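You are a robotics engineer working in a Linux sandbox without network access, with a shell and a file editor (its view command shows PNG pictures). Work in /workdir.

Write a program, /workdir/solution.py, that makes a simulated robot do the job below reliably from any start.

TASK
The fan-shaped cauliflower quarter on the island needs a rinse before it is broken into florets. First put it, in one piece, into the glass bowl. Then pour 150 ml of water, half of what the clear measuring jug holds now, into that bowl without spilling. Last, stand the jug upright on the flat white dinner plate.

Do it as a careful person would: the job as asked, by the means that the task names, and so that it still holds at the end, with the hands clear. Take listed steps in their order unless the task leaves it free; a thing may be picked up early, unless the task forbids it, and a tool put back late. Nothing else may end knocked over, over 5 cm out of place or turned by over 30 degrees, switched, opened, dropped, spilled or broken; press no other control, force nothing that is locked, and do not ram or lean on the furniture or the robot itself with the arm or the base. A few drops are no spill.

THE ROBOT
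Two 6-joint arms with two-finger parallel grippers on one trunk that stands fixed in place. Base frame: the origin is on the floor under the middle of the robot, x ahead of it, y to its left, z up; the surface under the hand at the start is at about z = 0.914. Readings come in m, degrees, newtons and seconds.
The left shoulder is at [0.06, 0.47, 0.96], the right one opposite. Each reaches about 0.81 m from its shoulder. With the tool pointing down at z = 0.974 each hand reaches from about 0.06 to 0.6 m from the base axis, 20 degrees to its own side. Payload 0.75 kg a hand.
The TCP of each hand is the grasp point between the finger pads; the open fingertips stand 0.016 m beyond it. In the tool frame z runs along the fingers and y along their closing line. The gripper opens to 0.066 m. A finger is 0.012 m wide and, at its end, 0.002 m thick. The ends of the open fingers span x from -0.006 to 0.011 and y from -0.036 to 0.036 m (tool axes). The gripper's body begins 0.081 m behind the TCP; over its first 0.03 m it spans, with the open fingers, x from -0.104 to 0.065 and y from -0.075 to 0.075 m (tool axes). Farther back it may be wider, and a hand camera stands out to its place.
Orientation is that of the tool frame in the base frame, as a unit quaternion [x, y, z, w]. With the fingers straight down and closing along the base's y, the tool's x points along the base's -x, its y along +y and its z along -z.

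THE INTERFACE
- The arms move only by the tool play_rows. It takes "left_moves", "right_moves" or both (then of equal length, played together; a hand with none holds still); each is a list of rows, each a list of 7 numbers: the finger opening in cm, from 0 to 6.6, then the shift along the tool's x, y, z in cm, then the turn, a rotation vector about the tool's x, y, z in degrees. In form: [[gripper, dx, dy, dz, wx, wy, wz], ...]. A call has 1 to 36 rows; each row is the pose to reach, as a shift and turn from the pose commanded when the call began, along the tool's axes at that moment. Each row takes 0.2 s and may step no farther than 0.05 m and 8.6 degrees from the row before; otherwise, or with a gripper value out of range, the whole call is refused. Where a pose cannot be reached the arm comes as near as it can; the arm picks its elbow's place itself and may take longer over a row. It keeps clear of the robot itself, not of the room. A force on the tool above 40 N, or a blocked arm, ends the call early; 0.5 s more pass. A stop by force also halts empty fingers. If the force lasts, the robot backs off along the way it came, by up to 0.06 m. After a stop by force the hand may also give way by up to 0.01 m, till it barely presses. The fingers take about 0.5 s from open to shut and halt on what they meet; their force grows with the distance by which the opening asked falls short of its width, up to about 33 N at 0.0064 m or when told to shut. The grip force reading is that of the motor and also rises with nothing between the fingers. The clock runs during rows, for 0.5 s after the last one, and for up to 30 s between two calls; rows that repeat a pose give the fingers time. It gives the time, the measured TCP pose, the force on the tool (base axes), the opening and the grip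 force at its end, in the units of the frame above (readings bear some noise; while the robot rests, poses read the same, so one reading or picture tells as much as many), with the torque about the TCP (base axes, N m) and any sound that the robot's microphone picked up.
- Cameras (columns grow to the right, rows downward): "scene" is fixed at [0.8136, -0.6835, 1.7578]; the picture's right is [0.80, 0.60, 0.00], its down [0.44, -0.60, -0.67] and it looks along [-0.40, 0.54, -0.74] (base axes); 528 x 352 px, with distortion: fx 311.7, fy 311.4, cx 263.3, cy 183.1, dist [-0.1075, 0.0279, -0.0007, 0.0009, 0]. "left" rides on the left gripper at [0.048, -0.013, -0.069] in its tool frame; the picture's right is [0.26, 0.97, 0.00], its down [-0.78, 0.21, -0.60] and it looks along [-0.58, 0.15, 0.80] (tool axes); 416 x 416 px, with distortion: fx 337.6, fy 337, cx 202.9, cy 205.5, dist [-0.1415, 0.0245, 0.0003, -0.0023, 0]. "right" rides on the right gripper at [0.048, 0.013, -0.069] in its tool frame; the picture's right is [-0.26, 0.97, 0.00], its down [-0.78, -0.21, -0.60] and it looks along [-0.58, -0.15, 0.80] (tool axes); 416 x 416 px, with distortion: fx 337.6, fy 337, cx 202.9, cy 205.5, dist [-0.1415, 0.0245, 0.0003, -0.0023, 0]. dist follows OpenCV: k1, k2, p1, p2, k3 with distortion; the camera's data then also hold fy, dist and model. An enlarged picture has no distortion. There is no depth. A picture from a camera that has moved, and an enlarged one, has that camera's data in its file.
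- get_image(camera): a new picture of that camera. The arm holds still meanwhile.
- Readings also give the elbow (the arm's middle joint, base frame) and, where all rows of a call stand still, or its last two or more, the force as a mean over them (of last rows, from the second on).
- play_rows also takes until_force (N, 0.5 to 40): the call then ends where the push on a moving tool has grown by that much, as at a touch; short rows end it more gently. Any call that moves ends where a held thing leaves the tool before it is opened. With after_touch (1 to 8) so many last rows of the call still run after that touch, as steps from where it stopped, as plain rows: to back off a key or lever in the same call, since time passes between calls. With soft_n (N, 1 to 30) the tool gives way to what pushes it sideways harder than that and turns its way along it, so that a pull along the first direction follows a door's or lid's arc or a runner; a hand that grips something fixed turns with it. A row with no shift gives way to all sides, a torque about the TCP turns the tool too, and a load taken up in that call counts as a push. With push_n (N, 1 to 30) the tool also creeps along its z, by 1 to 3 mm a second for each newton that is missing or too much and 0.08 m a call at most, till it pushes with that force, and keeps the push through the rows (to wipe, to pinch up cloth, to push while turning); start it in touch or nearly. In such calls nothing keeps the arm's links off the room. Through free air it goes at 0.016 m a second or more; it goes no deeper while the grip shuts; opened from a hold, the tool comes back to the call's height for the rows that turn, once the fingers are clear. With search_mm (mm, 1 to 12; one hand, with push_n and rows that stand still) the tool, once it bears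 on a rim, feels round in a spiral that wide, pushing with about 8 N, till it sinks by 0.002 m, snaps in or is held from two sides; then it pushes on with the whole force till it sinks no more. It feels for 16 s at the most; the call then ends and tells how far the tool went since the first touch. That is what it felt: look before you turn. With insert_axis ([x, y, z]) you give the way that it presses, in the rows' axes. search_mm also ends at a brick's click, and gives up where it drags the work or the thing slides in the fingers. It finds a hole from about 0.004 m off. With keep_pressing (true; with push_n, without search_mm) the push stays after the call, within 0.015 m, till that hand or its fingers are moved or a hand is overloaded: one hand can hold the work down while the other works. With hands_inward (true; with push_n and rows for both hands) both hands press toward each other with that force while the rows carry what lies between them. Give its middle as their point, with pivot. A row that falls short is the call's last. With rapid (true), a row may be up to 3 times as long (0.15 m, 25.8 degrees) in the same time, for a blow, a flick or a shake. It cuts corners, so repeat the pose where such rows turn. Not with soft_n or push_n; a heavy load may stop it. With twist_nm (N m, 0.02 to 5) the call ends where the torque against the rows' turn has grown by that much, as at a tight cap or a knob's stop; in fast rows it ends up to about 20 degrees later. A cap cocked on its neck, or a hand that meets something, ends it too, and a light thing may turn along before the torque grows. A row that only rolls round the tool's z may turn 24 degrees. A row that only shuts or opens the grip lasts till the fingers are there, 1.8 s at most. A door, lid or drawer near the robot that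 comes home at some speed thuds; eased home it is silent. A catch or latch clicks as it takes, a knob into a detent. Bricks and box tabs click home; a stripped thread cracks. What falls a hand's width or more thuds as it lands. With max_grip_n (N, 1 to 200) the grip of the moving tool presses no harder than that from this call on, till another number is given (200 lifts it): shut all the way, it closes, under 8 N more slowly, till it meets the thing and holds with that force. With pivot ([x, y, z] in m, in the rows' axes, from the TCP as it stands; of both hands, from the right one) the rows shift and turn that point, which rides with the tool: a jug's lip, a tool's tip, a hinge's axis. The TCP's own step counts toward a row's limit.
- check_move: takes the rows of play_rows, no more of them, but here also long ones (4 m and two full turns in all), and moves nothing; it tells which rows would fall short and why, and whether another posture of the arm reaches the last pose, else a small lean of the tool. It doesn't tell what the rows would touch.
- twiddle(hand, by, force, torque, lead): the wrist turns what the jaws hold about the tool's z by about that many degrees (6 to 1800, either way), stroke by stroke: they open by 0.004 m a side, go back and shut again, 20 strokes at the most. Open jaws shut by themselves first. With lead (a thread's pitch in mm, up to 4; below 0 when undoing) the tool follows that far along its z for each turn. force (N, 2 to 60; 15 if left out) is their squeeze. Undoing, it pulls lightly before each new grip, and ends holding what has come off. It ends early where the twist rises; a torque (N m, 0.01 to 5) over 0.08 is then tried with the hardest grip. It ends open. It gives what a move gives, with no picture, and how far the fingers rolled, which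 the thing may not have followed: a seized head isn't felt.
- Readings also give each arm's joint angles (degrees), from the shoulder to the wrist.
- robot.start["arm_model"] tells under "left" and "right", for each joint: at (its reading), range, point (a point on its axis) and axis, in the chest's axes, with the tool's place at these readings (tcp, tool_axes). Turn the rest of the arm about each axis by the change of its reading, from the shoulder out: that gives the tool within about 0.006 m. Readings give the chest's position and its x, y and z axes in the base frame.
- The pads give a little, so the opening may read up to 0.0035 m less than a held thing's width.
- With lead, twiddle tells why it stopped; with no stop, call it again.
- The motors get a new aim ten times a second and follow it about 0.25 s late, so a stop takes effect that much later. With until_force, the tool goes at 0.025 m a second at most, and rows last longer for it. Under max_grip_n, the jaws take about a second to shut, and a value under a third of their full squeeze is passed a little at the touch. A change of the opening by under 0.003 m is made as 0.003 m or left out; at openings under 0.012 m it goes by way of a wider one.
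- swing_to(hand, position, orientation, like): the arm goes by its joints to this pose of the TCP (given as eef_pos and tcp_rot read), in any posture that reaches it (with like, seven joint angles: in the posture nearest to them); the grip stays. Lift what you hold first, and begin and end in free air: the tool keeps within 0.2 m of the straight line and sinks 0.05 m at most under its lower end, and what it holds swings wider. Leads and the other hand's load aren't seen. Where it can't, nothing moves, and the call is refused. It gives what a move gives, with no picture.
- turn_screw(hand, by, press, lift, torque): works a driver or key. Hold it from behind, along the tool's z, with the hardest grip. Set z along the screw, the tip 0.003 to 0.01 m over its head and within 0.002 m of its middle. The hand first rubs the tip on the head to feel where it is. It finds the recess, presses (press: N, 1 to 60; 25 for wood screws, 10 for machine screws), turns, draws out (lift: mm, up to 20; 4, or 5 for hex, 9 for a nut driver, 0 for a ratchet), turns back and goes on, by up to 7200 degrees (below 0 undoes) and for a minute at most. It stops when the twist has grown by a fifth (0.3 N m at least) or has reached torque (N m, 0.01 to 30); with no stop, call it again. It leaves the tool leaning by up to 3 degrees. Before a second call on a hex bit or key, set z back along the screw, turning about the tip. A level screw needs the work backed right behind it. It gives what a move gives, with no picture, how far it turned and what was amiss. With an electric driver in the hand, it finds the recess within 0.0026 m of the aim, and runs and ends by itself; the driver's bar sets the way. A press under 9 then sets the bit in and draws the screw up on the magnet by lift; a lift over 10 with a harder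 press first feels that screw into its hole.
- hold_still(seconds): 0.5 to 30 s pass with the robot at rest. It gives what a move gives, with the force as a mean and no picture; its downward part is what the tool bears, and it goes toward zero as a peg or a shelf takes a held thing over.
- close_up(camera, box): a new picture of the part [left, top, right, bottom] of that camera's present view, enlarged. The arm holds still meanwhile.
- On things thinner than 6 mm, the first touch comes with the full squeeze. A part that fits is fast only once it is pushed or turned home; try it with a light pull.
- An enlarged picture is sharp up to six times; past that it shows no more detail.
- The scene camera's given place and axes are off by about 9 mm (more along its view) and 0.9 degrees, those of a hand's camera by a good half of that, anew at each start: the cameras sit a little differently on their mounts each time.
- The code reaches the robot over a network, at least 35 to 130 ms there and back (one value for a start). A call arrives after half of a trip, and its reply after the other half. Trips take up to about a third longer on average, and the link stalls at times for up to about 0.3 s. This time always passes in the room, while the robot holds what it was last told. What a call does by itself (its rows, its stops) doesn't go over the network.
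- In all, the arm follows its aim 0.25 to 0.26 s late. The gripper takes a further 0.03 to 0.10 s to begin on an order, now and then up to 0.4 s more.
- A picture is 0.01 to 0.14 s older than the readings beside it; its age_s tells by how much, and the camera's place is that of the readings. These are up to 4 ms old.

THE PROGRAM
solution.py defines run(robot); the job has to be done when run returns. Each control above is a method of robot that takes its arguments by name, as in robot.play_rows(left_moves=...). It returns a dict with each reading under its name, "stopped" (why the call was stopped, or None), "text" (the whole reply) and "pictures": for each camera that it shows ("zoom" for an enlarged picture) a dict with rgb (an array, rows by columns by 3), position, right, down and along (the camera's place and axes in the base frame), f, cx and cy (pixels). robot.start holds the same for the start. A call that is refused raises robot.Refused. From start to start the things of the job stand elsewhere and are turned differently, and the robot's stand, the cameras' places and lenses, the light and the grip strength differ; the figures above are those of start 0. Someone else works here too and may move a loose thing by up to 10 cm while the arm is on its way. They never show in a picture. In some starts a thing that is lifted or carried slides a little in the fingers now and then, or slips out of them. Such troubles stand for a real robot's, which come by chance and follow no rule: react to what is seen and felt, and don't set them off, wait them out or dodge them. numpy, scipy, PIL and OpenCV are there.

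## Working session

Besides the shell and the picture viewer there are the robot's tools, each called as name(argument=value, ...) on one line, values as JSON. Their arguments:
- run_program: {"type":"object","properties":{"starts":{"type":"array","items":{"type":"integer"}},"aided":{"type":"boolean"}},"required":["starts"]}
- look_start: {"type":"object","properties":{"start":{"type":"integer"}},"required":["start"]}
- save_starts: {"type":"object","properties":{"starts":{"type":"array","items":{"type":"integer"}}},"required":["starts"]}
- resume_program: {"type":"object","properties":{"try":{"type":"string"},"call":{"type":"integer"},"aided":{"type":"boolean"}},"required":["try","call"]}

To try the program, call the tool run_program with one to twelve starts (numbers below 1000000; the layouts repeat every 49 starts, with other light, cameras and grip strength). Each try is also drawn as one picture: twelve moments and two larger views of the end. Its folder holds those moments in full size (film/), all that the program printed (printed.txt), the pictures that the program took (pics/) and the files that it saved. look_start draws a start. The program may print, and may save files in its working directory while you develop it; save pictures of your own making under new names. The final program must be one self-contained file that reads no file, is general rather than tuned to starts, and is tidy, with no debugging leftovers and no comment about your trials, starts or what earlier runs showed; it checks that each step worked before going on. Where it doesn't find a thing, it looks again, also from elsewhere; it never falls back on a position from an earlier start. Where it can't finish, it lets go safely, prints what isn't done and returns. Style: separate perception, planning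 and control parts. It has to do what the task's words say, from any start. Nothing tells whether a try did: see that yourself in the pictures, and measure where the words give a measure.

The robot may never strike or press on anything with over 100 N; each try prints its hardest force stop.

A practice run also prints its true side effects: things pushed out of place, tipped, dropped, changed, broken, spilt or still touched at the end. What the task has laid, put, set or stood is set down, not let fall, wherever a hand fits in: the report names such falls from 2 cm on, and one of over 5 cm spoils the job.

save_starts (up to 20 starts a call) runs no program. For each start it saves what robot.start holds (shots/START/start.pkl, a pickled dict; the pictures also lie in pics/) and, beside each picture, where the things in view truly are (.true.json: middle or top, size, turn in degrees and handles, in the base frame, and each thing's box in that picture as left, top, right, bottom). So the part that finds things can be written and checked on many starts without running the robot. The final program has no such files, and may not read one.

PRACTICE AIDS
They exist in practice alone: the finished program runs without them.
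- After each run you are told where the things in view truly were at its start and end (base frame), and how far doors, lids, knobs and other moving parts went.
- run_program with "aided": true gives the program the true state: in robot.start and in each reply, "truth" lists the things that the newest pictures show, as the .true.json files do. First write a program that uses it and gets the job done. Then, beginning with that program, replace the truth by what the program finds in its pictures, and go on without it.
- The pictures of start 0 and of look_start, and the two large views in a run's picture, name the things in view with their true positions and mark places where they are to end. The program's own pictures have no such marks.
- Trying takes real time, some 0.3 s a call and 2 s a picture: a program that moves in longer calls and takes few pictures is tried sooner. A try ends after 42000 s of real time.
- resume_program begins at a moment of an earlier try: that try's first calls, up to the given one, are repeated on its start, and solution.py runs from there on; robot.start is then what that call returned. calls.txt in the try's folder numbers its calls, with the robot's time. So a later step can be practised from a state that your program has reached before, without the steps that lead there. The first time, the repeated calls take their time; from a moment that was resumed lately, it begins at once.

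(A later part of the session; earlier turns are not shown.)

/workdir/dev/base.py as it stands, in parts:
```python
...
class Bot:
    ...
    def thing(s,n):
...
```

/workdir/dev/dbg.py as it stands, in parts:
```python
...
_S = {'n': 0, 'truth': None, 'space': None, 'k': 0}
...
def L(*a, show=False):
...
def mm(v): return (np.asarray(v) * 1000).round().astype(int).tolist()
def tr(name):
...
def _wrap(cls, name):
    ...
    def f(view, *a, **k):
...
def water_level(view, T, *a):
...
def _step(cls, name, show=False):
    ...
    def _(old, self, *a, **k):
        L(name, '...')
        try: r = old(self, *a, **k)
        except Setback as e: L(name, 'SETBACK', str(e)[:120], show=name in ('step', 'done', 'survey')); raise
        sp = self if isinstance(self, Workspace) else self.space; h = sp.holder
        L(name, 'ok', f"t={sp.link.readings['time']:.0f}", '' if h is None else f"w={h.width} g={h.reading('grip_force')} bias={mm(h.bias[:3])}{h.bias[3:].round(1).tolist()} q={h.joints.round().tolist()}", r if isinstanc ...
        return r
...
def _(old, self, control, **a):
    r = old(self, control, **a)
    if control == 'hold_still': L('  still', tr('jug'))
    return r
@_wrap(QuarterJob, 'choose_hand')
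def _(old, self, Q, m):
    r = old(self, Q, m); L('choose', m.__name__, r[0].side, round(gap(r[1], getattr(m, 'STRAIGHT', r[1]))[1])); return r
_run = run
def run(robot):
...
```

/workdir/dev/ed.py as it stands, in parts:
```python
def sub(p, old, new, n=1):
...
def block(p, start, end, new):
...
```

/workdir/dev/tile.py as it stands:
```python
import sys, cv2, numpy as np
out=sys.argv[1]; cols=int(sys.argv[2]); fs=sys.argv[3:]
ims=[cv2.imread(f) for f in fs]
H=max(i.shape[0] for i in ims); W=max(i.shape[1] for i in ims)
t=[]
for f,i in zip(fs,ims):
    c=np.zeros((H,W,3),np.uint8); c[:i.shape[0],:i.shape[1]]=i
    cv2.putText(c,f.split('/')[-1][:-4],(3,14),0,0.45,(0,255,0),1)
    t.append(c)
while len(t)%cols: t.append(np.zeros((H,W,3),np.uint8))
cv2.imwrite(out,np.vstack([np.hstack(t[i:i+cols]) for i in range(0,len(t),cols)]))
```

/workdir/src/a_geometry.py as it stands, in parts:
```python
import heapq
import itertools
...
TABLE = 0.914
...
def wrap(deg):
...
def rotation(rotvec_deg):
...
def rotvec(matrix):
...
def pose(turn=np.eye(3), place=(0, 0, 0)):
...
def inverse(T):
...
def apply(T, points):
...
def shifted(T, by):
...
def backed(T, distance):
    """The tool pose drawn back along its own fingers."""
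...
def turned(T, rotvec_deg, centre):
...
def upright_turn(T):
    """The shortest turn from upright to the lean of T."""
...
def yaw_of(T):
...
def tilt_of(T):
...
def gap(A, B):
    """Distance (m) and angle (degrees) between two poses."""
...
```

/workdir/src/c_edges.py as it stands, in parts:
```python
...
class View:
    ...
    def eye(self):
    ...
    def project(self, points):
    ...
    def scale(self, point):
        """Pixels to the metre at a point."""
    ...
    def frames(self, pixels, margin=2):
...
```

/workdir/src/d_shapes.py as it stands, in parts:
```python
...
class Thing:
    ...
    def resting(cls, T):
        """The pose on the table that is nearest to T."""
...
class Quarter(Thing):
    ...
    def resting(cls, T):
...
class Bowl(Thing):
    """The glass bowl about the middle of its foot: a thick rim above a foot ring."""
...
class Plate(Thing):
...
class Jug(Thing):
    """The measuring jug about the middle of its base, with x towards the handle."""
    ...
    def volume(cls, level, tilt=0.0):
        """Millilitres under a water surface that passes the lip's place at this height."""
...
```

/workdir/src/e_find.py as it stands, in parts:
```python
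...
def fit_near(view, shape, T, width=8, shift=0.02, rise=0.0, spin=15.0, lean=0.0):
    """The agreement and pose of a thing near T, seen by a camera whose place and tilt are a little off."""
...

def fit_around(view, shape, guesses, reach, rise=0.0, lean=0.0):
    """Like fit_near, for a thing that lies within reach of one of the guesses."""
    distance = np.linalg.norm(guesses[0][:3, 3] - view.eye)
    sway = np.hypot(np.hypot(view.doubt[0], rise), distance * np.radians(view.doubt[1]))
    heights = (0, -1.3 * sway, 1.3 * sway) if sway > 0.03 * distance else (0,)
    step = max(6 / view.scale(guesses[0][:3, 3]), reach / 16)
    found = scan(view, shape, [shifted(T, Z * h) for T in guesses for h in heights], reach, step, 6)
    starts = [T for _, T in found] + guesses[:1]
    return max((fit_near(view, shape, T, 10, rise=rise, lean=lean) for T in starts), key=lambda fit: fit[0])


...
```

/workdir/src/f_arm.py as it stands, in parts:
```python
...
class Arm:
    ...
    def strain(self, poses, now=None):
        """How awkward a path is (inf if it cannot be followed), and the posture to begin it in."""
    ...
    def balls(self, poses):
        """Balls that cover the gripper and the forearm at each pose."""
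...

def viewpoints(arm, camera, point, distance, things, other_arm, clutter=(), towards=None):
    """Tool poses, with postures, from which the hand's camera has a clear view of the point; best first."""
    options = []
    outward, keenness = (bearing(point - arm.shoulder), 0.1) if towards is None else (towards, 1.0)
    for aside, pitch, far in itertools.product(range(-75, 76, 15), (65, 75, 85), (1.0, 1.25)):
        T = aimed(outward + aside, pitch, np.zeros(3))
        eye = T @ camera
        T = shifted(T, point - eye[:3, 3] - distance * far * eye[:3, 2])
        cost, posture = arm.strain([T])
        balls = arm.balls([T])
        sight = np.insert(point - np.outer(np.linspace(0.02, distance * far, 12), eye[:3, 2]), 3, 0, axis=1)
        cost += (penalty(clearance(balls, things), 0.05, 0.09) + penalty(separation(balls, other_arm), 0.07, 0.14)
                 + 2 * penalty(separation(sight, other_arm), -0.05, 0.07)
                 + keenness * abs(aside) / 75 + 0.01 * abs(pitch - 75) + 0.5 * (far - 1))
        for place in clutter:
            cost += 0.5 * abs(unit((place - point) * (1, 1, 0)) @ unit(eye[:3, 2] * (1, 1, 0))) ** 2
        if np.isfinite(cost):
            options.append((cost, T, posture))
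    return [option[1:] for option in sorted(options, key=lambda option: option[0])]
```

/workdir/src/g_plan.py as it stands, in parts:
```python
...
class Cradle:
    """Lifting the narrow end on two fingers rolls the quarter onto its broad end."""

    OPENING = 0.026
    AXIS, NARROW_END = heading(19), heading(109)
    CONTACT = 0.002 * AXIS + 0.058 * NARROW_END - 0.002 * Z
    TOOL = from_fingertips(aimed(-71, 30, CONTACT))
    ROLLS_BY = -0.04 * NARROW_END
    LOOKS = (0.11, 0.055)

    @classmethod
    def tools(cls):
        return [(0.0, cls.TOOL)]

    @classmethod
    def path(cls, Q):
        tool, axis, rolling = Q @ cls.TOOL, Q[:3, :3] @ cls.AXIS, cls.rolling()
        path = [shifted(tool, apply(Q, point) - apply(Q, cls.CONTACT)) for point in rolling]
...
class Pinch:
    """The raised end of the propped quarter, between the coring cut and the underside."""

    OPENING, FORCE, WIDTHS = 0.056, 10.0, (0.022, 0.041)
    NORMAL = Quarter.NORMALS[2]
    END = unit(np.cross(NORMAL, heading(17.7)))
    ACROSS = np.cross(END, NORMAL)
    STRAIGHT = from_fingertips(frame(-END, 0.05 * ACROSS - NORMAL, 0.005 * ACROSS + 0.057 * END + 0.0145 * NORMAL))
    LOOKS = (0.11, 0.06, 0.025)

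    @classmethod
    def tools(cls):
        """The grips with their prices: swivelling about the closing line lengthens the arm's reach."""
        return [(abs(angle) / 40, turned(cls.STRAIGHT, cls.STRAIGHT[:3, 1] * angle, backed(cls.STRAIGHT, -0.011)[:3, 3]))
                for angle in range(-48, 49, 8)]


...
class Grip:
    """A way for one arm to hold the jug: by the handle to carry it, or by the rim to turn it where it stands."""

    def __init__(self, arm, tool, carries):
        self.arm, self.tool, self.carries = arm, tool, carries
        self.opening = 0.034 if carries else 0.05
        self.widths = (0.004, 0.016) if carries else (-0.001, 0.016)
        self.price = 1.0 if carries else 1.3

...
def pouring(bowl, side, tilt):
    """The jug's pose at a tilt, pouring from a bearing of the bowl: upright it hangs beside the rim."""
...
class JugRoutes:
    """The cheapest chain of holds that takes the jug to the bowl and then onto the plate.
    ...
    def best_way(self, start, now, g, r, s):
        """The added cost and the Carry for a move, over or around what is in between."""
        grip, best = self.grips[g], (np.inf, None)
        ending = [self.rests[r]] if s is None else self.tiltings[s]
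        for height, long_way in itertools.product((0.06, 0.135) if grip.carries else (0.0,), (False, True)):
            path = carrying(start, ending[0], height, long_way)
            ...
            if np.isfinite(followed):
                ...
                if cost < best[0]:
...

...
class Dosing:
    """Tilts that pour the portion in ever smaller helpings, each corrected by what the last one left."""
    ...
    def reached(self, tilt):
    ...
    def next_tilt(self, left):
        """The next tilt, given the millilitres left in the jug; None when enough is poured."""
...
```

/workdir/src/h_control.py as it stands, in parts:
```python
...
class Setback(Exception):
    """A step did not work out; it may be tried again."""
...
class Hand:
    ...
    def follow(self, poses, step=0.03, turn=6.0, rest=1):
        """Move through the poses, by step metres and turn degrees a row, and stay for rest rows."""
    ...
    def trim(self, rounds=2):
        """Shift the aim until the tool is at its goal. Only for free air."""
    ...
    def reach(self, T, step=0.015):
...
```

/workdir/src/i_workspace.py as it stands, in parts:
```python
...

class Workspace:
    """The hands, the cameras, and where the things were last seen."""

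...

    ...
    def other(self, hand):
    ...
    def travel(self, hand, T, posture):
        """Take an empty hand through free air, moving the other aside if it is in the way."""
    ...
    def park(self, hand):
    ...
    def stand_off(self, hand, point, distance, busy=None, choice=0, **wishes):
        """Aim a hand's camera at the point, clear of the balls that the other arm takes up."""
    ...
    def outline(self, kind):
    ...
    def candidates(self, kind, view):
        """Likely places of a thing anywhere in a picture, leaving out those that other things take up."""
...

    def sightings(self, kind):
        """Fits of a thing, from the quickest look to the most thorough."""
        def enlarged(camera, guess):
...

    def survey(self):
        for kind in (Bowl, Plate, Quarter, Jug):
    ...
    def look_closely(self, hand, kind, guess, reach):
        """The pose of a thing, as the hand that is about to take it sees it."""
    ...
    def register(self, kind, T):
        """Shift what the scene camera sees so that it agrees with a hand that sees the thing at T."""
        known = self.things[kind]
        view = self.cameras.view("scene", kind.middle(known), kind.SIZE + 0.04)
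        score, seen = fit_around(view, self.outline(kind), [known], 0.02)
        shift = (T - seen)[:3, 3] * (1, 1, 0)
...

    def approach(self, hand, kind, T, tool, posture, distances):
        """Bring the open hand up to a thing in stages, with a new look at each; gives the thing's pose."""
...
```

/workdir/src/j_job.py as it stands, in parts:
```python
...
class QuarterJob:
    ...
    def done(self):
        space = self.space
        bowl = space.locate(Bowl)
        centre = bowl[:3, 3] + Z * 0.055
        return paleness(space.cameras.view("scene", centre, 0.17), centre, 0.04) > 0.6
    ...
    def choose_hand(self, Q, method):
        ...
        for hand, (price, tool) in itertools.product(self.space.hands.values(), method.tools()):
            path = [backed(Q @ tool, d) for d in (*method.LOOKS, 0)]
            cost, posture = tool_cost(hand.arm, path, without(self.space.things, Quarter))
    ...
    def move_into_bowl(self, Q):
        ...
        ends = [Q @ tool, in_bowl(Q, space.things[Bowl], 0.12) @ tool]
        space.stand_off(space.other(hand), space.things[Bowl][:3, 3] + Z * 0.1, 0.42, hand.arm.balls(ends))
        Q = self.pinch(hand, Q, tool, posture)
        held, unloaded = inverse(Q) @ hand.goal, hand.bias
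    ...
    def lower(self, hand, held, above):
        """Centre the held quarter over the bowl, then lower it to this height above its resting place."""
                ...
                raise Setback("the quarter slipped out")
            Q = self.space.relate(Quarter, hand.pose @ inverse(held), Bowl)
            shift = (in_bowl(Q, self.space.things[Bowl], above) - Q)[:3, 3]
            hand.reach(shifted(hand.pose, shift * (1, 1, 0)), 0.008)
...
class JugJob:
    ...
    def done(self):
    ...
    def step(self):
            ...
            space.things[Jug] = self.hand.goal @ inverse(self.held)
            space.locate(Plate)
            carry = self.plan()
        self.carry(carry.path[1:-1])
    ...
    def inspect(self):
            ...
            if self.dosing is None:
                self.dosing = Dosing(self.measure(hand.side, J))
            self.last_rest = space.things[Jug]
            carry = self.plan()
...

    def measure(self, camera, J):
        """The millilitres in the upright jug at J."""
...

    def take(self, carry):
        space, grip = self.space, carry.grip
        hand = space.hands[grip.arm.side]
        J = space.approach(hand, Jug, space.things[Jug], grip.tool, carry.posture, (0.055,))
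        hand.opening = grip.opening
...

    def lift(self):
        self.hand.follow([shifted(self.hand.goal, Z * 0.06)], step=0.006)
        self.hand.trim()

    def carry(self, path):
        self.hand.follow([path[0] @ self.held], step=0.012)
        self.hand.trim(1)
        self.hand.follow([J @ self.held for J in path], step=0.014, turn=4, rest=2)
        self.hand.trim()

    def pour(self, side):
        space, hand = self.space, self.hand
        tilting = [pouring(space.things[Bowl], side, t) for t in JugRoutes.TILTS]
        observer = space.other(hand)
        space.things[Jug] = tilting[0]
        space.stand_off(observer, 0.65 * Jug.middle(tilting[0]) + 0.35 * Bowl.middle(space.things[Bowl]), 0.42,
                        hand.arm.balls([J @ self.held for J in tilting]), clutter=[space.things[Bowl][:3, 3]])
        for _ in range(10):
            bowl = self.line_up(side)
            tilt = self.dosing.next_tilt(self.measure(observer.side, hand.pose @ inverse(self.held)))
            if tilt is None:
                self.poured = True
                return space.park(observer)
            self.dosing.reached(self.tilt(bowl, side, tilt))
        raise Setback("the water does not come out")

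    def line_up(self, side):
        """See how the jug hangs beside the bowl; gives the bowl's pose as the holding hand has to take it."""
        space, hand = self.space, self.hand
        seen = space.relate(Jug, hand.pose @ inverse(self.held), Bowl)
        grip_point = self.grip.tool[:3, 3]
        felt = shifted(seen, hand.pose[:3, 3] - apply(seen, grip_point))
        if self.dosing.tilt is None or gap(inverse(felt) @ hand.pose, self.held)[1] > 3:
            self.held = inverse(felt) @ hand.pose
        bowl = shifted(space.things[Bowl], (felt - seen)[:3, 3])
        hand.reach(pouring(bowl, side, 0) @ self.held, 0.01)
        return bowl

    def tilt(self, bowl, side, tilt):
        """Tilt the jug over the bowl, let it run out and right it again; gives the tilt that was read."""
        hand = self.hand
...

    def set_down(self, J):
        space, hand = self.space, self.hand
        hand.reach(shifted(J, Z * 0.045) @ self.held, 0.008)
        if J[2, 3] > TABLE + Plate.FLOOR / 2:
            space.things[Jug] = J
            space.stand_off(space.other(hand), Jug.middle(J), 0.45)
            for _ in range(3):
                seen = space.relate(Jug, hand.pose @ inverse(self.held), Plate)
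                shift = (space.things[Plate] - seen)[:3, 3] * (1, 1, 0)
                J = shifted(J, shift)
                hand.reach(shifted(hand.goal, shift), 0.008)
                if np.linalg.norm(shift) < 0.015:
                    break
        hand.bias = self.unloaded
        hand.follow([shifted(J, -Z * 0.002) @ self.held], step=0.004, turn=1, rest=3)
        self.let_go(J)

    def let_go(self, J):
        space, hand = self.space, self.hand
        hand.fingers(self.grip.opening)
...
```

```bash
cd /workdir; cat > dev/lg.sh <<'EOF'
#!/bin/bash
# lg.sh run_start from_call [to_call]
awk -v a=$2 -v b=${3:-9999} '/^\[/{n=substr($1,2)+0; if(n>=a&&n<=b && $0!~/\.\.\.$/ && $0!~/Traceback/) print}' /workdir/runs/$1/log.txt | sed 's/, /,/g; s/  */ /g' | cut -c1-190
EOF
chmod +x dev/lg.sh; dev/lg.sh 019_start4 77; echo; dev/lg.sh 019_start14 27; echo; dev/lg.sh 019_start47 9
```

```text
[79] fit 079r Jug 0.56 [0.349,-0.112,0.911] yaw -86 tilt 2.8 d [-23,-8,-3] [2.8,0.5,5.7]
[80] fit 080s Jug 0.64 [0.372,-0.105,0.911] yaw -92 tilt 1.1 d [-1,0,-3] [-0.0,-1.1,-0.2]
[81] fit 081r Jug 0.62 [0.353,-0.113,0.91] yaw -86 tilt 3.3 d [4,-1,-1] [0.5,-0.1,-0.3]
[81] level 081r 0.51 39.2 mm 287 ml
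[81] plan right handle 300 [0.461,-0.087,0.966] yaw -60 tilt 0.0 h 0.06
[86] fit 086r Jug 0.37 [0.349,-0.113,0.918] yaw -97 tilt 4.1 d [0,-1,4] [2.5,3.2,-10.6]
[92] take ok t=123 w=0.0102 g=26.1 bias=[1,1,2][-0.3,-0.3,0.3] q=[66.0,-4.0,124.0,-67.0,59.0,110.0] ([0.364,-0.132,0.986],-88.0,0,0.914)
[94] lift ok t=127 w=0.0102 g=26.0 bias=[1,-1,24][3.5,-2.2,-0.5] q=[66.0,-9.0,116.0,-61.0,65.0,98.0] ([0.378,-0.14,1.02],-97.0,8,0.936)
[97] carry ok t=133 w=0.0102 g=26.0 bias=[2,2,13][2.3,-1.1,-0.4] q=[38.0,4.0,102.0,-41.0,22.0,52.0] ([0.494,-0.104,1.003],-70.0,9,0.915)
[100] fit 100l Bowl 0.55 [0.372,0.092,0.912] yaw -0 tilt 1.4 d [17,-5,-2] [-0.1,-1.3,-0.1]
[100] fit 100l Jug 0.63 [0.472,-0.108,0.925] yaw -41 tilt 3.7 d [11,-21,-40] [-3.9,1.4,18.6]
[103] line_up ok t=141 w=0.0102 g=26.0 bias=[-3,-4,35][4.0,-3.0,-0.3] q=[48.0,2.0,99.0,-57.0,45.0,81.0] ([0.489,-0.105,1.056],-90.0,4,0.976)
[104] fit 104l Jug 0.16 [0.415,-0.092,1.017] yaw -59 tilt 0.5 d [-3,11,9] [-0.7,-0.1,0.5]
[104] level 104l 0.10 40.2 mm 295 ml
[104] step SETBACK the water's level is not to be seen
[104] <run_path>.Setback: the water's level is not to be seen

[28] prop_up ok t=37 ([0.625,0.273,0.967],-102.0,53,0.92)
[28] step ok t=37 ([0.625,0.273,0.967],-102.0,53,0.92)
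[29] fit 029s Bowl 0.79 [0.647,0.155,0.909] yaw 1 tilt 0.5 d [0,0,-5] [-0.5,0.1,1.0]
[30] pale 0.42
[30] done ok t=37 False ([0.625,0.273,0.967],-102.0,53,0.92)
[31] fit 031s Quarter 0.61 [0.59,0.304,0.978] yaw 8 tilt 52.3 d [-14,4,17] [-2.7,-0.7,5.0]
[31] choose Pinch left 32
[38] fit 038l Quarter 0.39 [0.599,0.293,0.959] yaw 3 tilt 53.3 d [9,-12,-2] [0.3,2.2,-5.7]
[39] fit 039s Quarter 0.60 [0.59,0.304,0.978] yaw 8 tilt 52.1 d [0,0,17] [-0.2,-0.2,-0.2]
[42] fit 042l Quarter 0.33 [0.604,0.291,0.954] yaw -3 tilt 57.1 d [5,-2,-5] [2.5,5.2,-6.6]
[45] fit 045l Quarter 0.29 [0.607,0.292,0.954] yaw -3 tilt 57.6 d [3,1,0] [0.5,0.1,-0.5]
[45] pinch SETBACK the quarter is not where it was
[45] move_into_bowl SETBACK the quarter is not where it was
[45] step SETBACK the quarter is not where it was
[45] <run_path>.Setback: the quarter is not where it was

[9] fit 009s Block 0.70 [0.966,-0.15,0.909] yaw 0 tilt 0.3 d [1,0,-5] [-0.3,0.0,0.2]
[9] survey ok t=0 ([0.49,-0.017,0.986],162.0,0,0.914)
[10] fit 010s Quarter 0.62 [0.66,0.387,0.934] yaw 0 tilt 1.3 d [0,0,-18] [-0.0,0.0,-0.0]
[10] choose Cradle left 0
[15] fit 015l Quarter 0.69 [0.64,0.389,0.945] yaw -0 tilt 3.8 d [-20,1,-7] [4.5,-2.1,-0.7]
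[16] fit 016s Quarter 0.62 [0.661,0.385,0.936] yaw 0 tilt 1.7 d [1,-2,-16] [-0.4,-0.2,0.1]
[20] fit 020l Quarter 0.70 [0.641,0.39,0.946] yaw -3 tilt 2.9 d [1,1,1] [-0.5,0.8,-2.9]
[27] prop_up ok t=34 ([0.658,0.369,0.976],-92.0,0,0.959)
[27] step ok t=34 ([0.658,0.369,0.976],-92.0,0,0.959)
[28] fit 028s Bowl 0.74 [0.602,0.221,0.895] yaw 1 tilt 0.8 d [0,0,-19] [-0.6,-0.6,0.9]
[29] pale 0.48
[29] done ok t=34 False ([0.658,0.369,0.976],-92.0,0,0.959)
[30] fit 030s Quarter 0.63 [0.641,0.38,0.934] yaw -2 tilt 1.2 d [-11,28,-27] [-54.6,-14.7,1.4]
[30] choose Cradle left 0
[35] fit 035l Quarter 0.61 [0.64,0.379,0.946] yaw -2 tilt 4.5 d [-1,-1,-6] [5.2,-2.2,-0.1]
[36] fit 036s Quarter 0.61 [0.642,0.376,0.938] yaw -2 tilt 1.6 d [2,-4,-14] [-0.4,-0.2,0.1]
[39] fit 039l Quarter 0.66 [0.643,0.379,0.946] yaw -5 tilt 3.0 d [2,0,0] [-1.2,1.0,-3.4]
[47] prop_up ok t=61 ([0.66,0.358,0.976],-96.0,0,0.959)
[47] step ok t=61 ([0.66,0.358,0.976],-96.0,0,0.959)
[48] fit 048s Bowl 0.74 [0.599,0.221,0.894] yaw 1 tilt 0.8 d [0,-2,-20] [-0.6,-0.6,0.9]
[49] pale 0.48
[49] done ok t=61 False ([0.66,0.358,0.976],-96.0,0,0.959)
[50] fit 050s Quarter 0.62 [0.641,0.372,0.933] yaw -5 tilt 1.1 d [-11,33,-28] [-55.3,-12.4,0.3]
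[50] choose Cradle left 0
[55] fit 055l Quarter 0.60 [0.644,0.368,0.946] yaw -5 tilt 4.3 d [3,-4,-6] [4.9,-2.3,-0.2]
[56] fit 056s Quarter 0.61 [0.643,0.369,0.937] yaw -5 tilt 1.5 d [2,-4,-15] [-0.4,-0.2,0.1]
[60] fit 060l Quarter 0.63 [0.646,0.369,0.946] yaw -9 tilt 3.2 d [2,1,1] [-0.8,1.1,-3.6]
[68] prop_up ok t=88 ([0.664,0.346,0.976],-97.0,0,0.959)
[68] step ok t=88 ([0.664,0.346,0.976],-97.0,0,0.959)
[69] fit 069s Bowl 0.74 [0.599,0.212,0.894] yaw 1 tilt 0.8 d [-1,-9,-20] [-0.6,-0.5,0.5]
[70] pale 0.35
[70] done ok t=88 False ([0.664,0.346,0.976],-97.0,0,0.959)
[71] fit 071s Quarter 0.63 [0.646,0.36,0.933] yaw -7 tilt 1.0 d [-7,30,-28] [-56.0,-9.9,1.8]
[71] choose Cradle left 0
[76] fit 076l Quarter 0.56 [0.648,0.358,0.947] yaw -6 tilt 5.3 d [1,-2,-5] [5.9,-2.2,0.5]
[77] fit 077s Quarter 0.62 [0.648,0.356,0.938] yaw -7 tilt 1.4 d [2,-4,-14] [-0.4,-0.2,0.1]
[80] fit 080l Quarter 0.58 [0.651,0.359,0.947] yaw -12 tilt 3.9 d [3,1,1] [-1.0,1.7,-5.1]
[87] prop_up ok t=113 ([0.678,0.291,0.967],-105.0,53,0.92)
[87] step ok t=113 ([0.678,0.291,0.967],-105.0,53,0.92)
[88] fit 088s Bowl 0.70 [0.598,0.213,0.893] yaw 1 tilt 0.7 d [-1,-1,-21] [-0.5,-0.5,0.6]
[89] pale 0.28
[89] done ok t=113 False ([0.678,0.291,0.967],-105.0,53,0.92)
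[90] fit 090s Quarter 0.58 [0.65,0.33,0.933] yaw 5 tilt 50.7 d [-6,10,-28] [-6.4,-0.4,9.6]
[90] choose Pinch left 16
[90] move_into_bowl SETBACK the right camera has no clear view
[90] step SETBACK the right camera has no clear view
[90] <run_path>.Setback: the right camera has no clear view
```

```bash
cd /workdir; python3 dev/tile.py view/a.png 3 runs/019_start4/o{079r,086r,100l,104l}.jpg runs/019_start14/o0{38l,45l}.jpg; ls runs/019_start4/film runs/019_start47/film
```

```text
runs/019_start4/film:
00_0s.png
01_1s.png
02_10s.png
03_21s.png
04_35s.png
05_52s.png
06_67s.png
07_87s.png
08_100s.png
09_112s.png
10_133s.png
11_142s.png

runs/019_start47/film:
00_0s.png
01_1s.png
02_8s.png
03_14s.png
04_28s.png
05_40s.png
06_54s.png
07_66s.png
08_77s.png
09_92s.png
10_107s.png
11_114s.png
```

View /workdir/view/a.png

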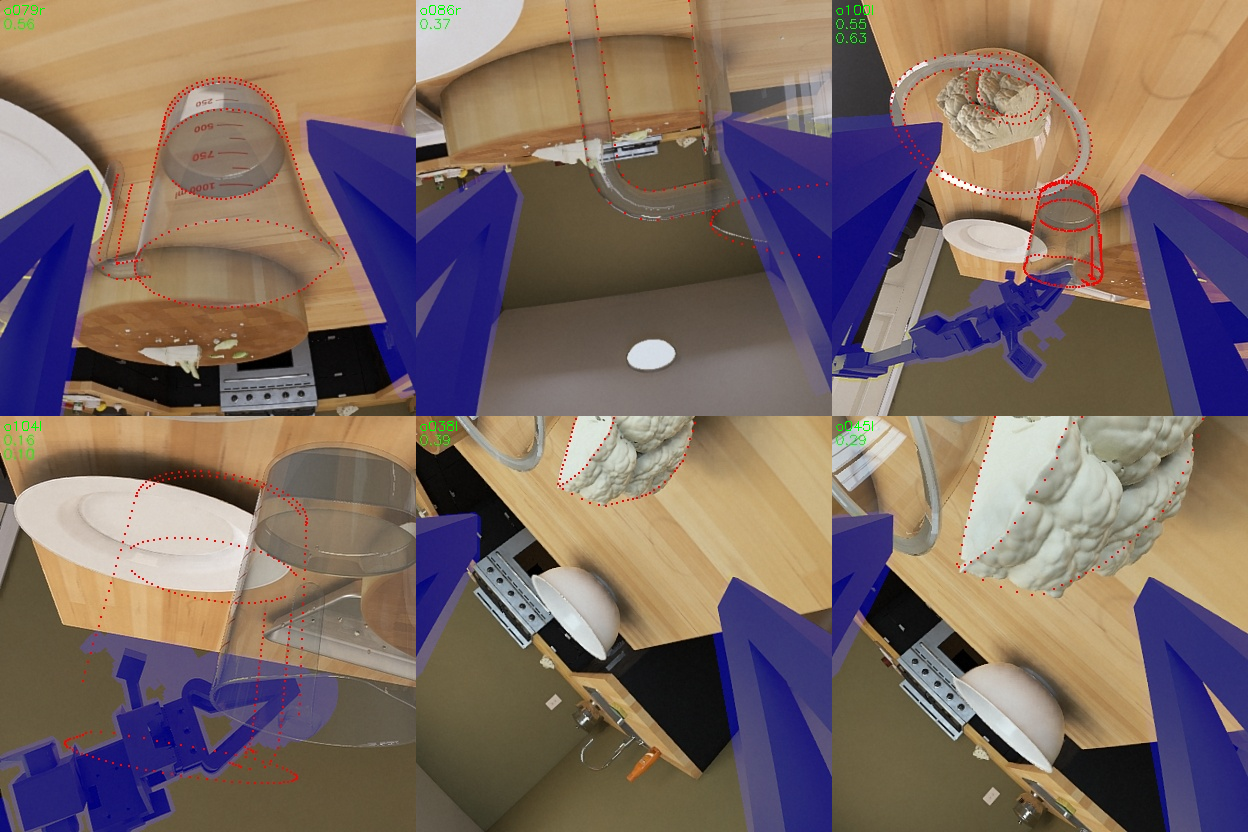

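```bash
cd /workdir; grep -n "" runs/019_start47/calls.txt | sed -n '21,28p' | cut -c1-330; python3 - <<'EOF'
import cv2,numpy as np
a=[cv2.imread(f'runs/019_start47/film/{n}.png') for n in('04_28s','06_54s','10_107s')]
print(a[0].shape)
o=cv2.imread('runs/019_start47/o030s.jpg')
cv2.imwrite('view/a.png',np.vstack([np.hstack([cv2.resize(i,(528,352)) for i in a[:2]]),np.hstack([cv2.resize(a[2],(528,352)),o])]))
EOF
```

```text
21:21 21.9 s play_rows
22:22 23.1 s play_rows
23:23 28.0 s play_rows
24:24 30.2 s play_rows
25:25 31.4 s play_rows
26:26 32.5 s play_rows
27:27 34.4 s swing_to
28:28 34.5 s close_up
(400, 640, 3)Traceback (most recent call last):
  File "<stdin>", line 5, in <module>
    return _nx.concatenate(arrs, 1, dtype=dtype, casting=casting)
           ~~~~~~~~~~~~~~~^^^^^^^^^^^^^^^^^^^^^^^^^^^^^^^^^^^^^^^
ValueError: all the input array dimensions except for the concatenation axis must match exactly, but along dimension 0, the array at index 0 has size 352 and the array at index 1 has size 354
```

View /workdir/view/a.png

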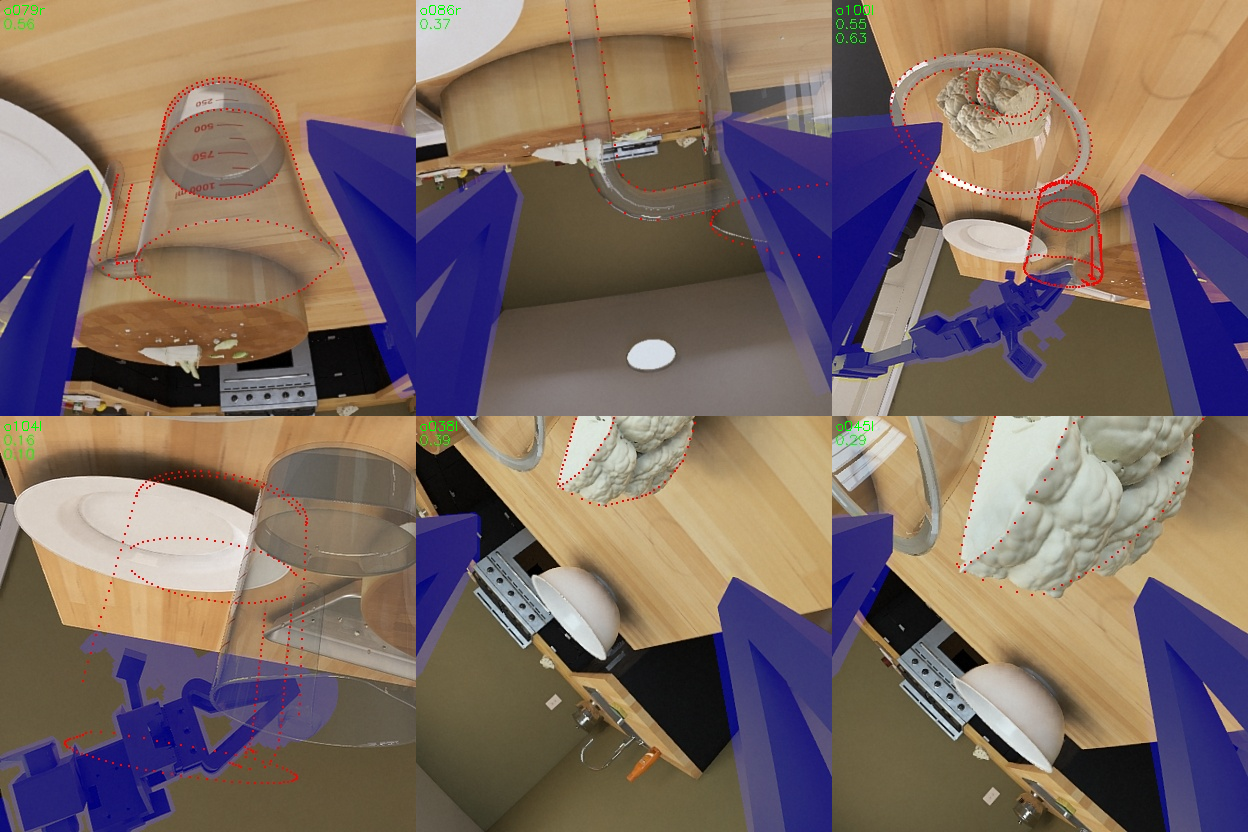

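```bash
cd /workdir; python3 - <<'EOF'
import cv2,numpy as np
a=[cv2.imread(f'runs/019_start47/film/{n}.png') for n in('04_28s','06_54s','10_107s')]+[cv2.imread('runs/019_start47/o030s.jpg')]
a=[cv2.resize(i,(528,340)) for i in a]
cv2.imwrite('view/a.png',np.vstack([np.hstack(a[:2]),np.hstack(a[2:])]))
EOF
```

```text
(no output)
```

View /workdir/view/a.png

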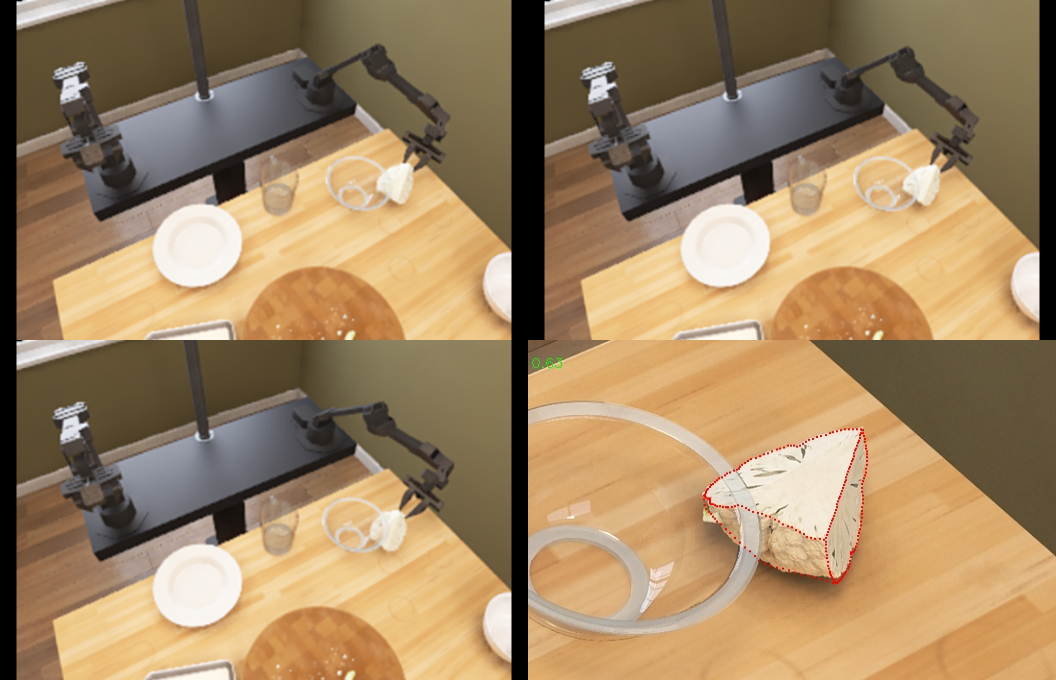

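```bash
cd /workdir; python3 - <<'EOF'
exec(open('dev/ed.py').read())
# looks given as poses in the tool frame
sub('g_plan.py','    LOOKS = (0.11, 0.055)\n','    LOOKS = ((0, 0, -0.11), (0, 0, -0.055))\n')
sub('g_plan.py','    LOOKS = (0.11, 0.06, 0.025)\n','    LOOKS = ((0.05, 0, -0.1), (0.02, 0, -0.055), (0, 0, -0.025))\n')
sub('j_job.py','path = [backed(Q @ tool, d) for d in (*method.LOOKS, 0)]','path = [Q @ tool @ pose(place=look) for look in method.LOOKS] + [Q @ tool]')
sub('j_job.py','carry.posture, (0.055,))','carry.posture, grip.LOOKS)')
sub('g_plan.py','''    def __init__(self, arm, tool, carries):
        self.arm, self.tool, self.carries = arm, tool, carries
''','''    LOOKS = ((0, 0, -0.055),)
    # Under the jug's weight, hand and jug hang lower than the readings say.
    DROOP = shifted(turned(np.eye(4), -6 * Y, np.array([Jug.HANDLE, 0, 0.094])), -0.015 * Z)

    def __init__(self, arm, tool, carries):
        self.arm, self.tool, self.carries = arm, tool, carries
''')
sub('g_plan.py','(0.06, 0.135) if grip.carries','(0.065, 0.135) if grip.carries')
sub('e_find.py','def fit_around(view, shape, guesses, reach, rise=0.0, lean=0.0):','def fit_around(view, shape, guesses, reach, rise=0.0, **freedom):')
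sub('e_find.py','10, rise=rise, lean=lean)','10, rise=rise, **freedom)')
sub('f_arm.py','(65, 75, 85), (1.0, 1.25)):','(55, 65, 75, 85), (1.0, 1.25, 1.6)):')
sub('f_arm.py','''        eye = T @ camera
''','''        eye = T @ camera @ pose(rotation(X * 7))
''')
block('i_workspace.py','    def approach',None,'''    def approach(self, hand, kind, T, tool, posture, looks):
        """Bring the open hand up to a thing in stages, with a new look at each; gives the thing's pose."""
        self.travel(hand, backed(T @ tool @ pose(place=looks[0]), max(0.08 + looks[0][2], 0)), posture)
        for stage, look in enumerate(looks):
            hand.reach(T @ tool @ pose(place=look))
            T = self.look_closely(hand, kind, T, 0.04 if look[2] < -0.08 else 0.02)
            if stage == 0 and kind is Quarter:
                self.register(kind, T)
            if not np.isfinite(hand.arm.strain([T @ tool], hand.joints)[0]):
                raise Setback(f"the {kind.__name__.lower()} is out of reach")
        return T

    def watch(self, point, busy=None, **wishes):
        """Aim the free hand's camera at a point that the holding hand will come to, if it can be done."""
        try:
            self.stand_off(self.other(self.holder), point, 0.42, busy, **wishes)
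        except Setback:
            self.park(self.other(self.holder))

    def compare(self, camera, kind, expected, reference):
        """One camera's Sighting of the held thing, placed by what it sees of a resting reference thing."""
        known = self.things[reference]
        if not all(self.cameras.faces(camera, p) for p in (kind.middle(expected), reference.middle(known))):
            return Sighting(0.0, None, None)
        score, base = fit_around(self.enlarged(camera, reference, known), reference.outline, [known], 0.05)
        if score < self.ENOUGH:
            return Sighting(0.0, None, None)
        view = self.enlarged(camera, kind, expected)
        view.pose = pose(place=known[:3, 3]) @ inverse(upright_turn(base)) @ pose(place=-base[:3, 3]) @ view.pose
        view.doubt = (0.0, 0.3)
        held = fit_around(view, self.outline(kind), [expected], 0.045, rise=0.02, lean=6.0, spin=5.0)
        return Sighting(min(score + 0.1, held[0]), held[1], view)

    def relate(self, kind, expected, reference):
        """A Sighting of the held thing among the resting ones."""
        self.recheck(reference)
        observer, best = self.other(self.holder).side, Sighting(0.0, None, None)
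        for camera, move in ((observer, False), ("scene", False), (observer, True)):
            if move:
                self.watch(kind.middle(expected), choice=1)
            best = max(best, self.compare(camera, kind, expected, reference), key=lambda s: s.score)
            if best.score > self.ENOUGH + 0.1:
                break
        if best.score < self.ENOUGH:
            raise Setback(f"the {kind.__name__.lower()} is not to be seen in the hand")
        return best


''')
block('i_workspace.py','    def sightings','    def survey','''    def enlarged(self, camera, kind, T):
        return self.cameras.view(camera, kind.middle(T), kind.SIZE + 0.04)

    def search(self, camera, kind):
        """Fits of a thing at the likely places in a camera's picture."""
        for place in self.candidates(kind, self.cameras.view(camera))[:3]:
            guess = pose(self.things.get(kind, np.eye(4))[:3, :3], place[:3, 3])
            yield self.fit(kind, self.enlarged(camera, kind, guess), guess, 0.035)

    def scene_fits(self, kind):
        if kind in self.things:
            yield self.fit(kind, self.enlarged("scene", kind, self.things[kind]), self.things[kind], 0.035)
        yield from self.search("scene", kind)

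    def all_fits(self, kind):
        """Fits of a thing, from the quickest look to the most thorough."""
        yield from self.scene_fits(kind)
        for hand in self.hands.values():
            if hand is not self.holder:
                side = np.sign(hand.arm.shoulder[1])
                point = self.things[kind][:3, 3] if kind in self.things else self.MIDDLE + Y * side * 0.15
                self.stand_off(hand, point, 0.45)
                yield from self.search(hand.side, kind)
                self.park(hand)
        yield from self.search("scene", kind)

    def note(self, kind, fits, enough):
        """Note a thing's place from the first sure fit or else the best one; False if none is good enough."""
        best = (0.0, None)
        for fit in fits:
            best = max(best, fit, key=lambda f: f[0])
            if best[0] > self.SURE:
                break
        if best[0] >= enough:
            self.things[kind] = kind.resting(best[1])
        return best[0] >= enough

    def recheck(self, kind):
        """Note where a resting thing is now, if the scene camera can tell."""
        self.note(kind, self.scene_fits(kind), self.ENOUGH + 0.1)

    def locate(self, kind):
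        """Find a resting thing anew, and note where it is."""
        if not self.note(kind, self.all_fits(kind), self.ENOUGH):
            raise Setback(f"the {kind.__name__.lower()} is nowhere to be seen")
        return self.things[kind]

''')
sub('i_workspace.py','''view = self.cameras.view("scene", kind.middle(known), kind.SIZE + 0.04)
        score, seen = fit_around(view, self''','''score, seen = fit_around(self.enlarged("scene", kind, known), self''')
sub('i_workspace.py','class Workspace:','''Sighting = collections.namedtuple("Sighting", "score pose view")


class Workspace:''')
sub('a_geometry.py','import heapq','import collections\nimport heapq')
block('ee_cameras.py','    def box','    def view','''    def present(self, camera):
        """A View that has the camera's present pose."""
        self.wide[camera].pose = (shifted(self.scene, self.scene_shift) if camera == "scene"
                                  else self.hands[camera].pose @ self.on_tool[camera])
        return self.wide[camera]

    def faces(self, camera, point):
        wide = self.present(camera)
        return wide.frames(wide.project(point), 15)

    def box(self, camera, point, radius):
        """The part of the camera's picture that shows a ball around the point."""
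        wide = self.present(camera)
        half = wide.size / wide.size[1] * np.clip(radius * wide.scale(point), wide.size[1] / 12, wide.size[1] / 2)
        middle = np.clip(wide.project(point), half, wide.size - half)
        return np.concatenate([middle - half, middle + half]).astype(int).tolist()

''')
sub('j_job.py','''        space.stand_off(space.other(hand), space.things[Bowl][:3, 3] + Z * 0.1, 0.42, hand.arm.balls(ends))
''','''        space.watch(hand, space.things[Bowl][:3, 3] + Z * 0.1, hand.arm.balls(ends))
''')
sub('i_workspace.py','''    def watch(self, point, busy=None, **wishes):
        """Aim the free hand's camera at a point that the holding hand will come to, if it can be done."""
        try:
            self.stand_off(self.other(self.holder), point, 0.42, busy, **wishes)
        except Setback:
            self.park(self.other(self.holder))''','''    def watch(self, worker, point, busy=None, **wishes):
        """Aim the other hand's camera at a point that the working hand comes to, if it can be done."""
        try:
            self.stand_off(self.other(worker), point, 0.42, busy, **wishes)
        except Setback:
            self.park(self.other(worker))''')
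sub('i_workspace.py','self.watch(kind.middle','self.watch(self.holder, kind.middle')
sub('j_job.py','''        space.locate(Bowl)
        cost, way''','''        space.recheck(Bowl)
        cost, way''')
sub('j_job.py','hand.pose @ inverse(held), Bowl)\n','hand.pose @ inverse(held), Bowl).pose\n')
sub('j_job.py','            space.locate(Plate)\n','            space.recheck(Plate)\n')
sub('j_job.py','''                self.dosing = Dosing(self.measure(hand.side, J))
''','''                self.measure(space.enlarged(hand.side, Jug, J), J, 0.025)
''')
block('j_job.py','    def measure','    def take','''    def measure(self, view, J, more=0.003):
        """The millilitres in the upright jug at J, whose level is at most this much above the last one seen."""
        space = self.space
        J = fit_near(view, Jug.outline, J, 6, rise=0.01, spin=3.0, lean=2.0)[1]
        score, level = water_level(view, J, 0.006, space.level + more)
        if score < space.ENOUGH:
            raise Setback("the water's level is not to be seen")
        space.level = level
        return Jug.volume(level)

''')
block('j_job.py','    def lift','    def tilt','''    def lift(self):
        raised = shifted(self.space.things[Jug], Z * 0.065)
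        self.held = inverse(Grip.DROOP) @ self.held
        self.hand.follow([raised @ self.held], step=0.007)
        self.hand.trim()

    def carry(self, path):
        self.hand.follow([path[0] @ self.held], step=0.012)
        self.hand.trim(1)
        self.hand.follow([J @ self.held for J in path], step=0.014, turn=4, rest=2)
        self.hand.trim()

    def pour(self, side):
        space, hand = self.space, self.hand
        tilting = [pouring(space.things[Bowl], side, t) for t in JugRoutes.TILTS]
        space.things[Jug] = tilting[0]
        space.watch(hand, 0.65 * Jug.middle(tilting[0]) + 0.35 * Bowl.middle(space.things[Bowl]),
                    hand.arm.balls([J @ self.held for J in tilting]), clutter=[space.things[Bowl][:3, 3]])
        self.line_up(side, True)
        for _ in range(10):
            bowl, left = self.line_up(side, self.dosing is None)
            self.dosing = self.dosing or Dosing(left)
            tilt = self.dosing.next_tilt(left)
            if tilt is None:
                self.poured = True
                return space.park(space.other(hand))
            self.dosing.reached(self.tilt(bowl, side, tilt))
        raise Setback("the water does not come out")

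    def line_up(self, side, anew):
        """See how the jug hangs beside the bowl; gives the bowl's pose as the hand has to take it, and the volume."""
        space, hand = self.space, self.hand
        seen = space.relate(Jug, hand.pose @ inverse(self.held), Bowl)
        felt = shifted(seen.pose, hand.pose[:3, 3] - apply(seen.pose, self.held[:3, 3]))
        if anew or gap(inverse(felt) @ hand.pose, self.held)[1] > 4:
            self.held = inverse(felt) @ hand.pose
        bowl = shifted(space.things[Bowl], (felt - seen.pose)[:3, 3])
        hand.reach(pouring(bowl, side, 0) @ self.held, 0.01)
        return bowl, self.measure(seen.view, seen.pose, 0.005)

''')
block('j_job.py','    def set_down','    def let_go','''    def set_down(self, J):
        space, hand = self.space, self.hand
        hand.reach(shifted(J, Z * 0.05) @ self.held, 0.008)
        if J[2, 3] > TABLE + Plate.FLOOR / 2:
            space.things[Jug] = J
            space.watch(hand, Jug.middle(J))
            for _ in range(3):
                seen = space.relate(Jug, hand.pose @ inverse(self.held), Plate).pose
                shift = (shifted(space.things[Plate], Z * (Plate.FLOOR + 0.05)) - seen)[:3, 3]
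                J = shifted(J, shift)
                hand.reach(shifted(hand.goal, shift), 0.008)
                if np.linalg.norm(shift) < 0.015:
                    break
        hand.follow([J @ self.held], step=0.005, rest=0)
        hand.bias = self.unloaded
        hand.follow([shifted(J, -Z * 0.005) @ Grip.DROOP @ self.held], step=0.004, turn=1, rest=3)
        self.let_go(J)

''')
sub('/workdir/dev/dbg.py',"    if control == 'hold_still': L('  still', tr('jug'))\n","""    if control == 'hold_still': L('  still', tr('jug'))
    elif control == 'play_rows' and _S.get('trace'):
        h = _S['space'].hands['left' if 'left_moves' in a else 'right']; L('   >', tr(_S['trace']), 'err', mm((h.pose - h.goal)[:3, 3]))
""")
sub('/workdir/dev/dbg.py',"        L(name, '...')\n","        L(name, '...'); _S['space'] = self if isinstance(self, Workspace) else self.space\n        if name != 'let_go': _S['trace'] = {'prop_up': 'quarter', 'set_down': 'jug'}.get(name)\n")
sub('/workdir/dev/dbg.py',"_run = run",'''@_wrap(Workspace, 'relate')
def _(old, self, kind, expected, ref):
    r = old(self, kind, expected, ref)
    if kind is Jug and _S['truth']:
        t, b = tr('jug'), tr('bowl' if ref is Bowl else 'plate')
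        def err(s): return f"{s.score:.2f} err {mm(apply(s.pose, (.012, 0, .072)) - self.things[ref][:3, 3] * (1, 1, 0) - t[0] + np.multiply(b[0], (1, 1, 0)))} yaw {wrap(yaw_of(s.pose) - t[1]):.0f} tilt {tilt_of(s.pose):.1f}/{t[2]} injug {rotvec(inverse(expected) @ s.pose).round(1).tolist()}"
        L('  REL', r.view.tag, err(r))
        s = self.compare('scene', kind, expected, ref)
        if s.pose is not None:
            L('  REL', s.view.tag, err(s)); water_level(s.view, s.pose, .006, self.level + .005)
    return r
_run = run''')
EOF
dev/mkd.sh
```

```text
(no output)
```

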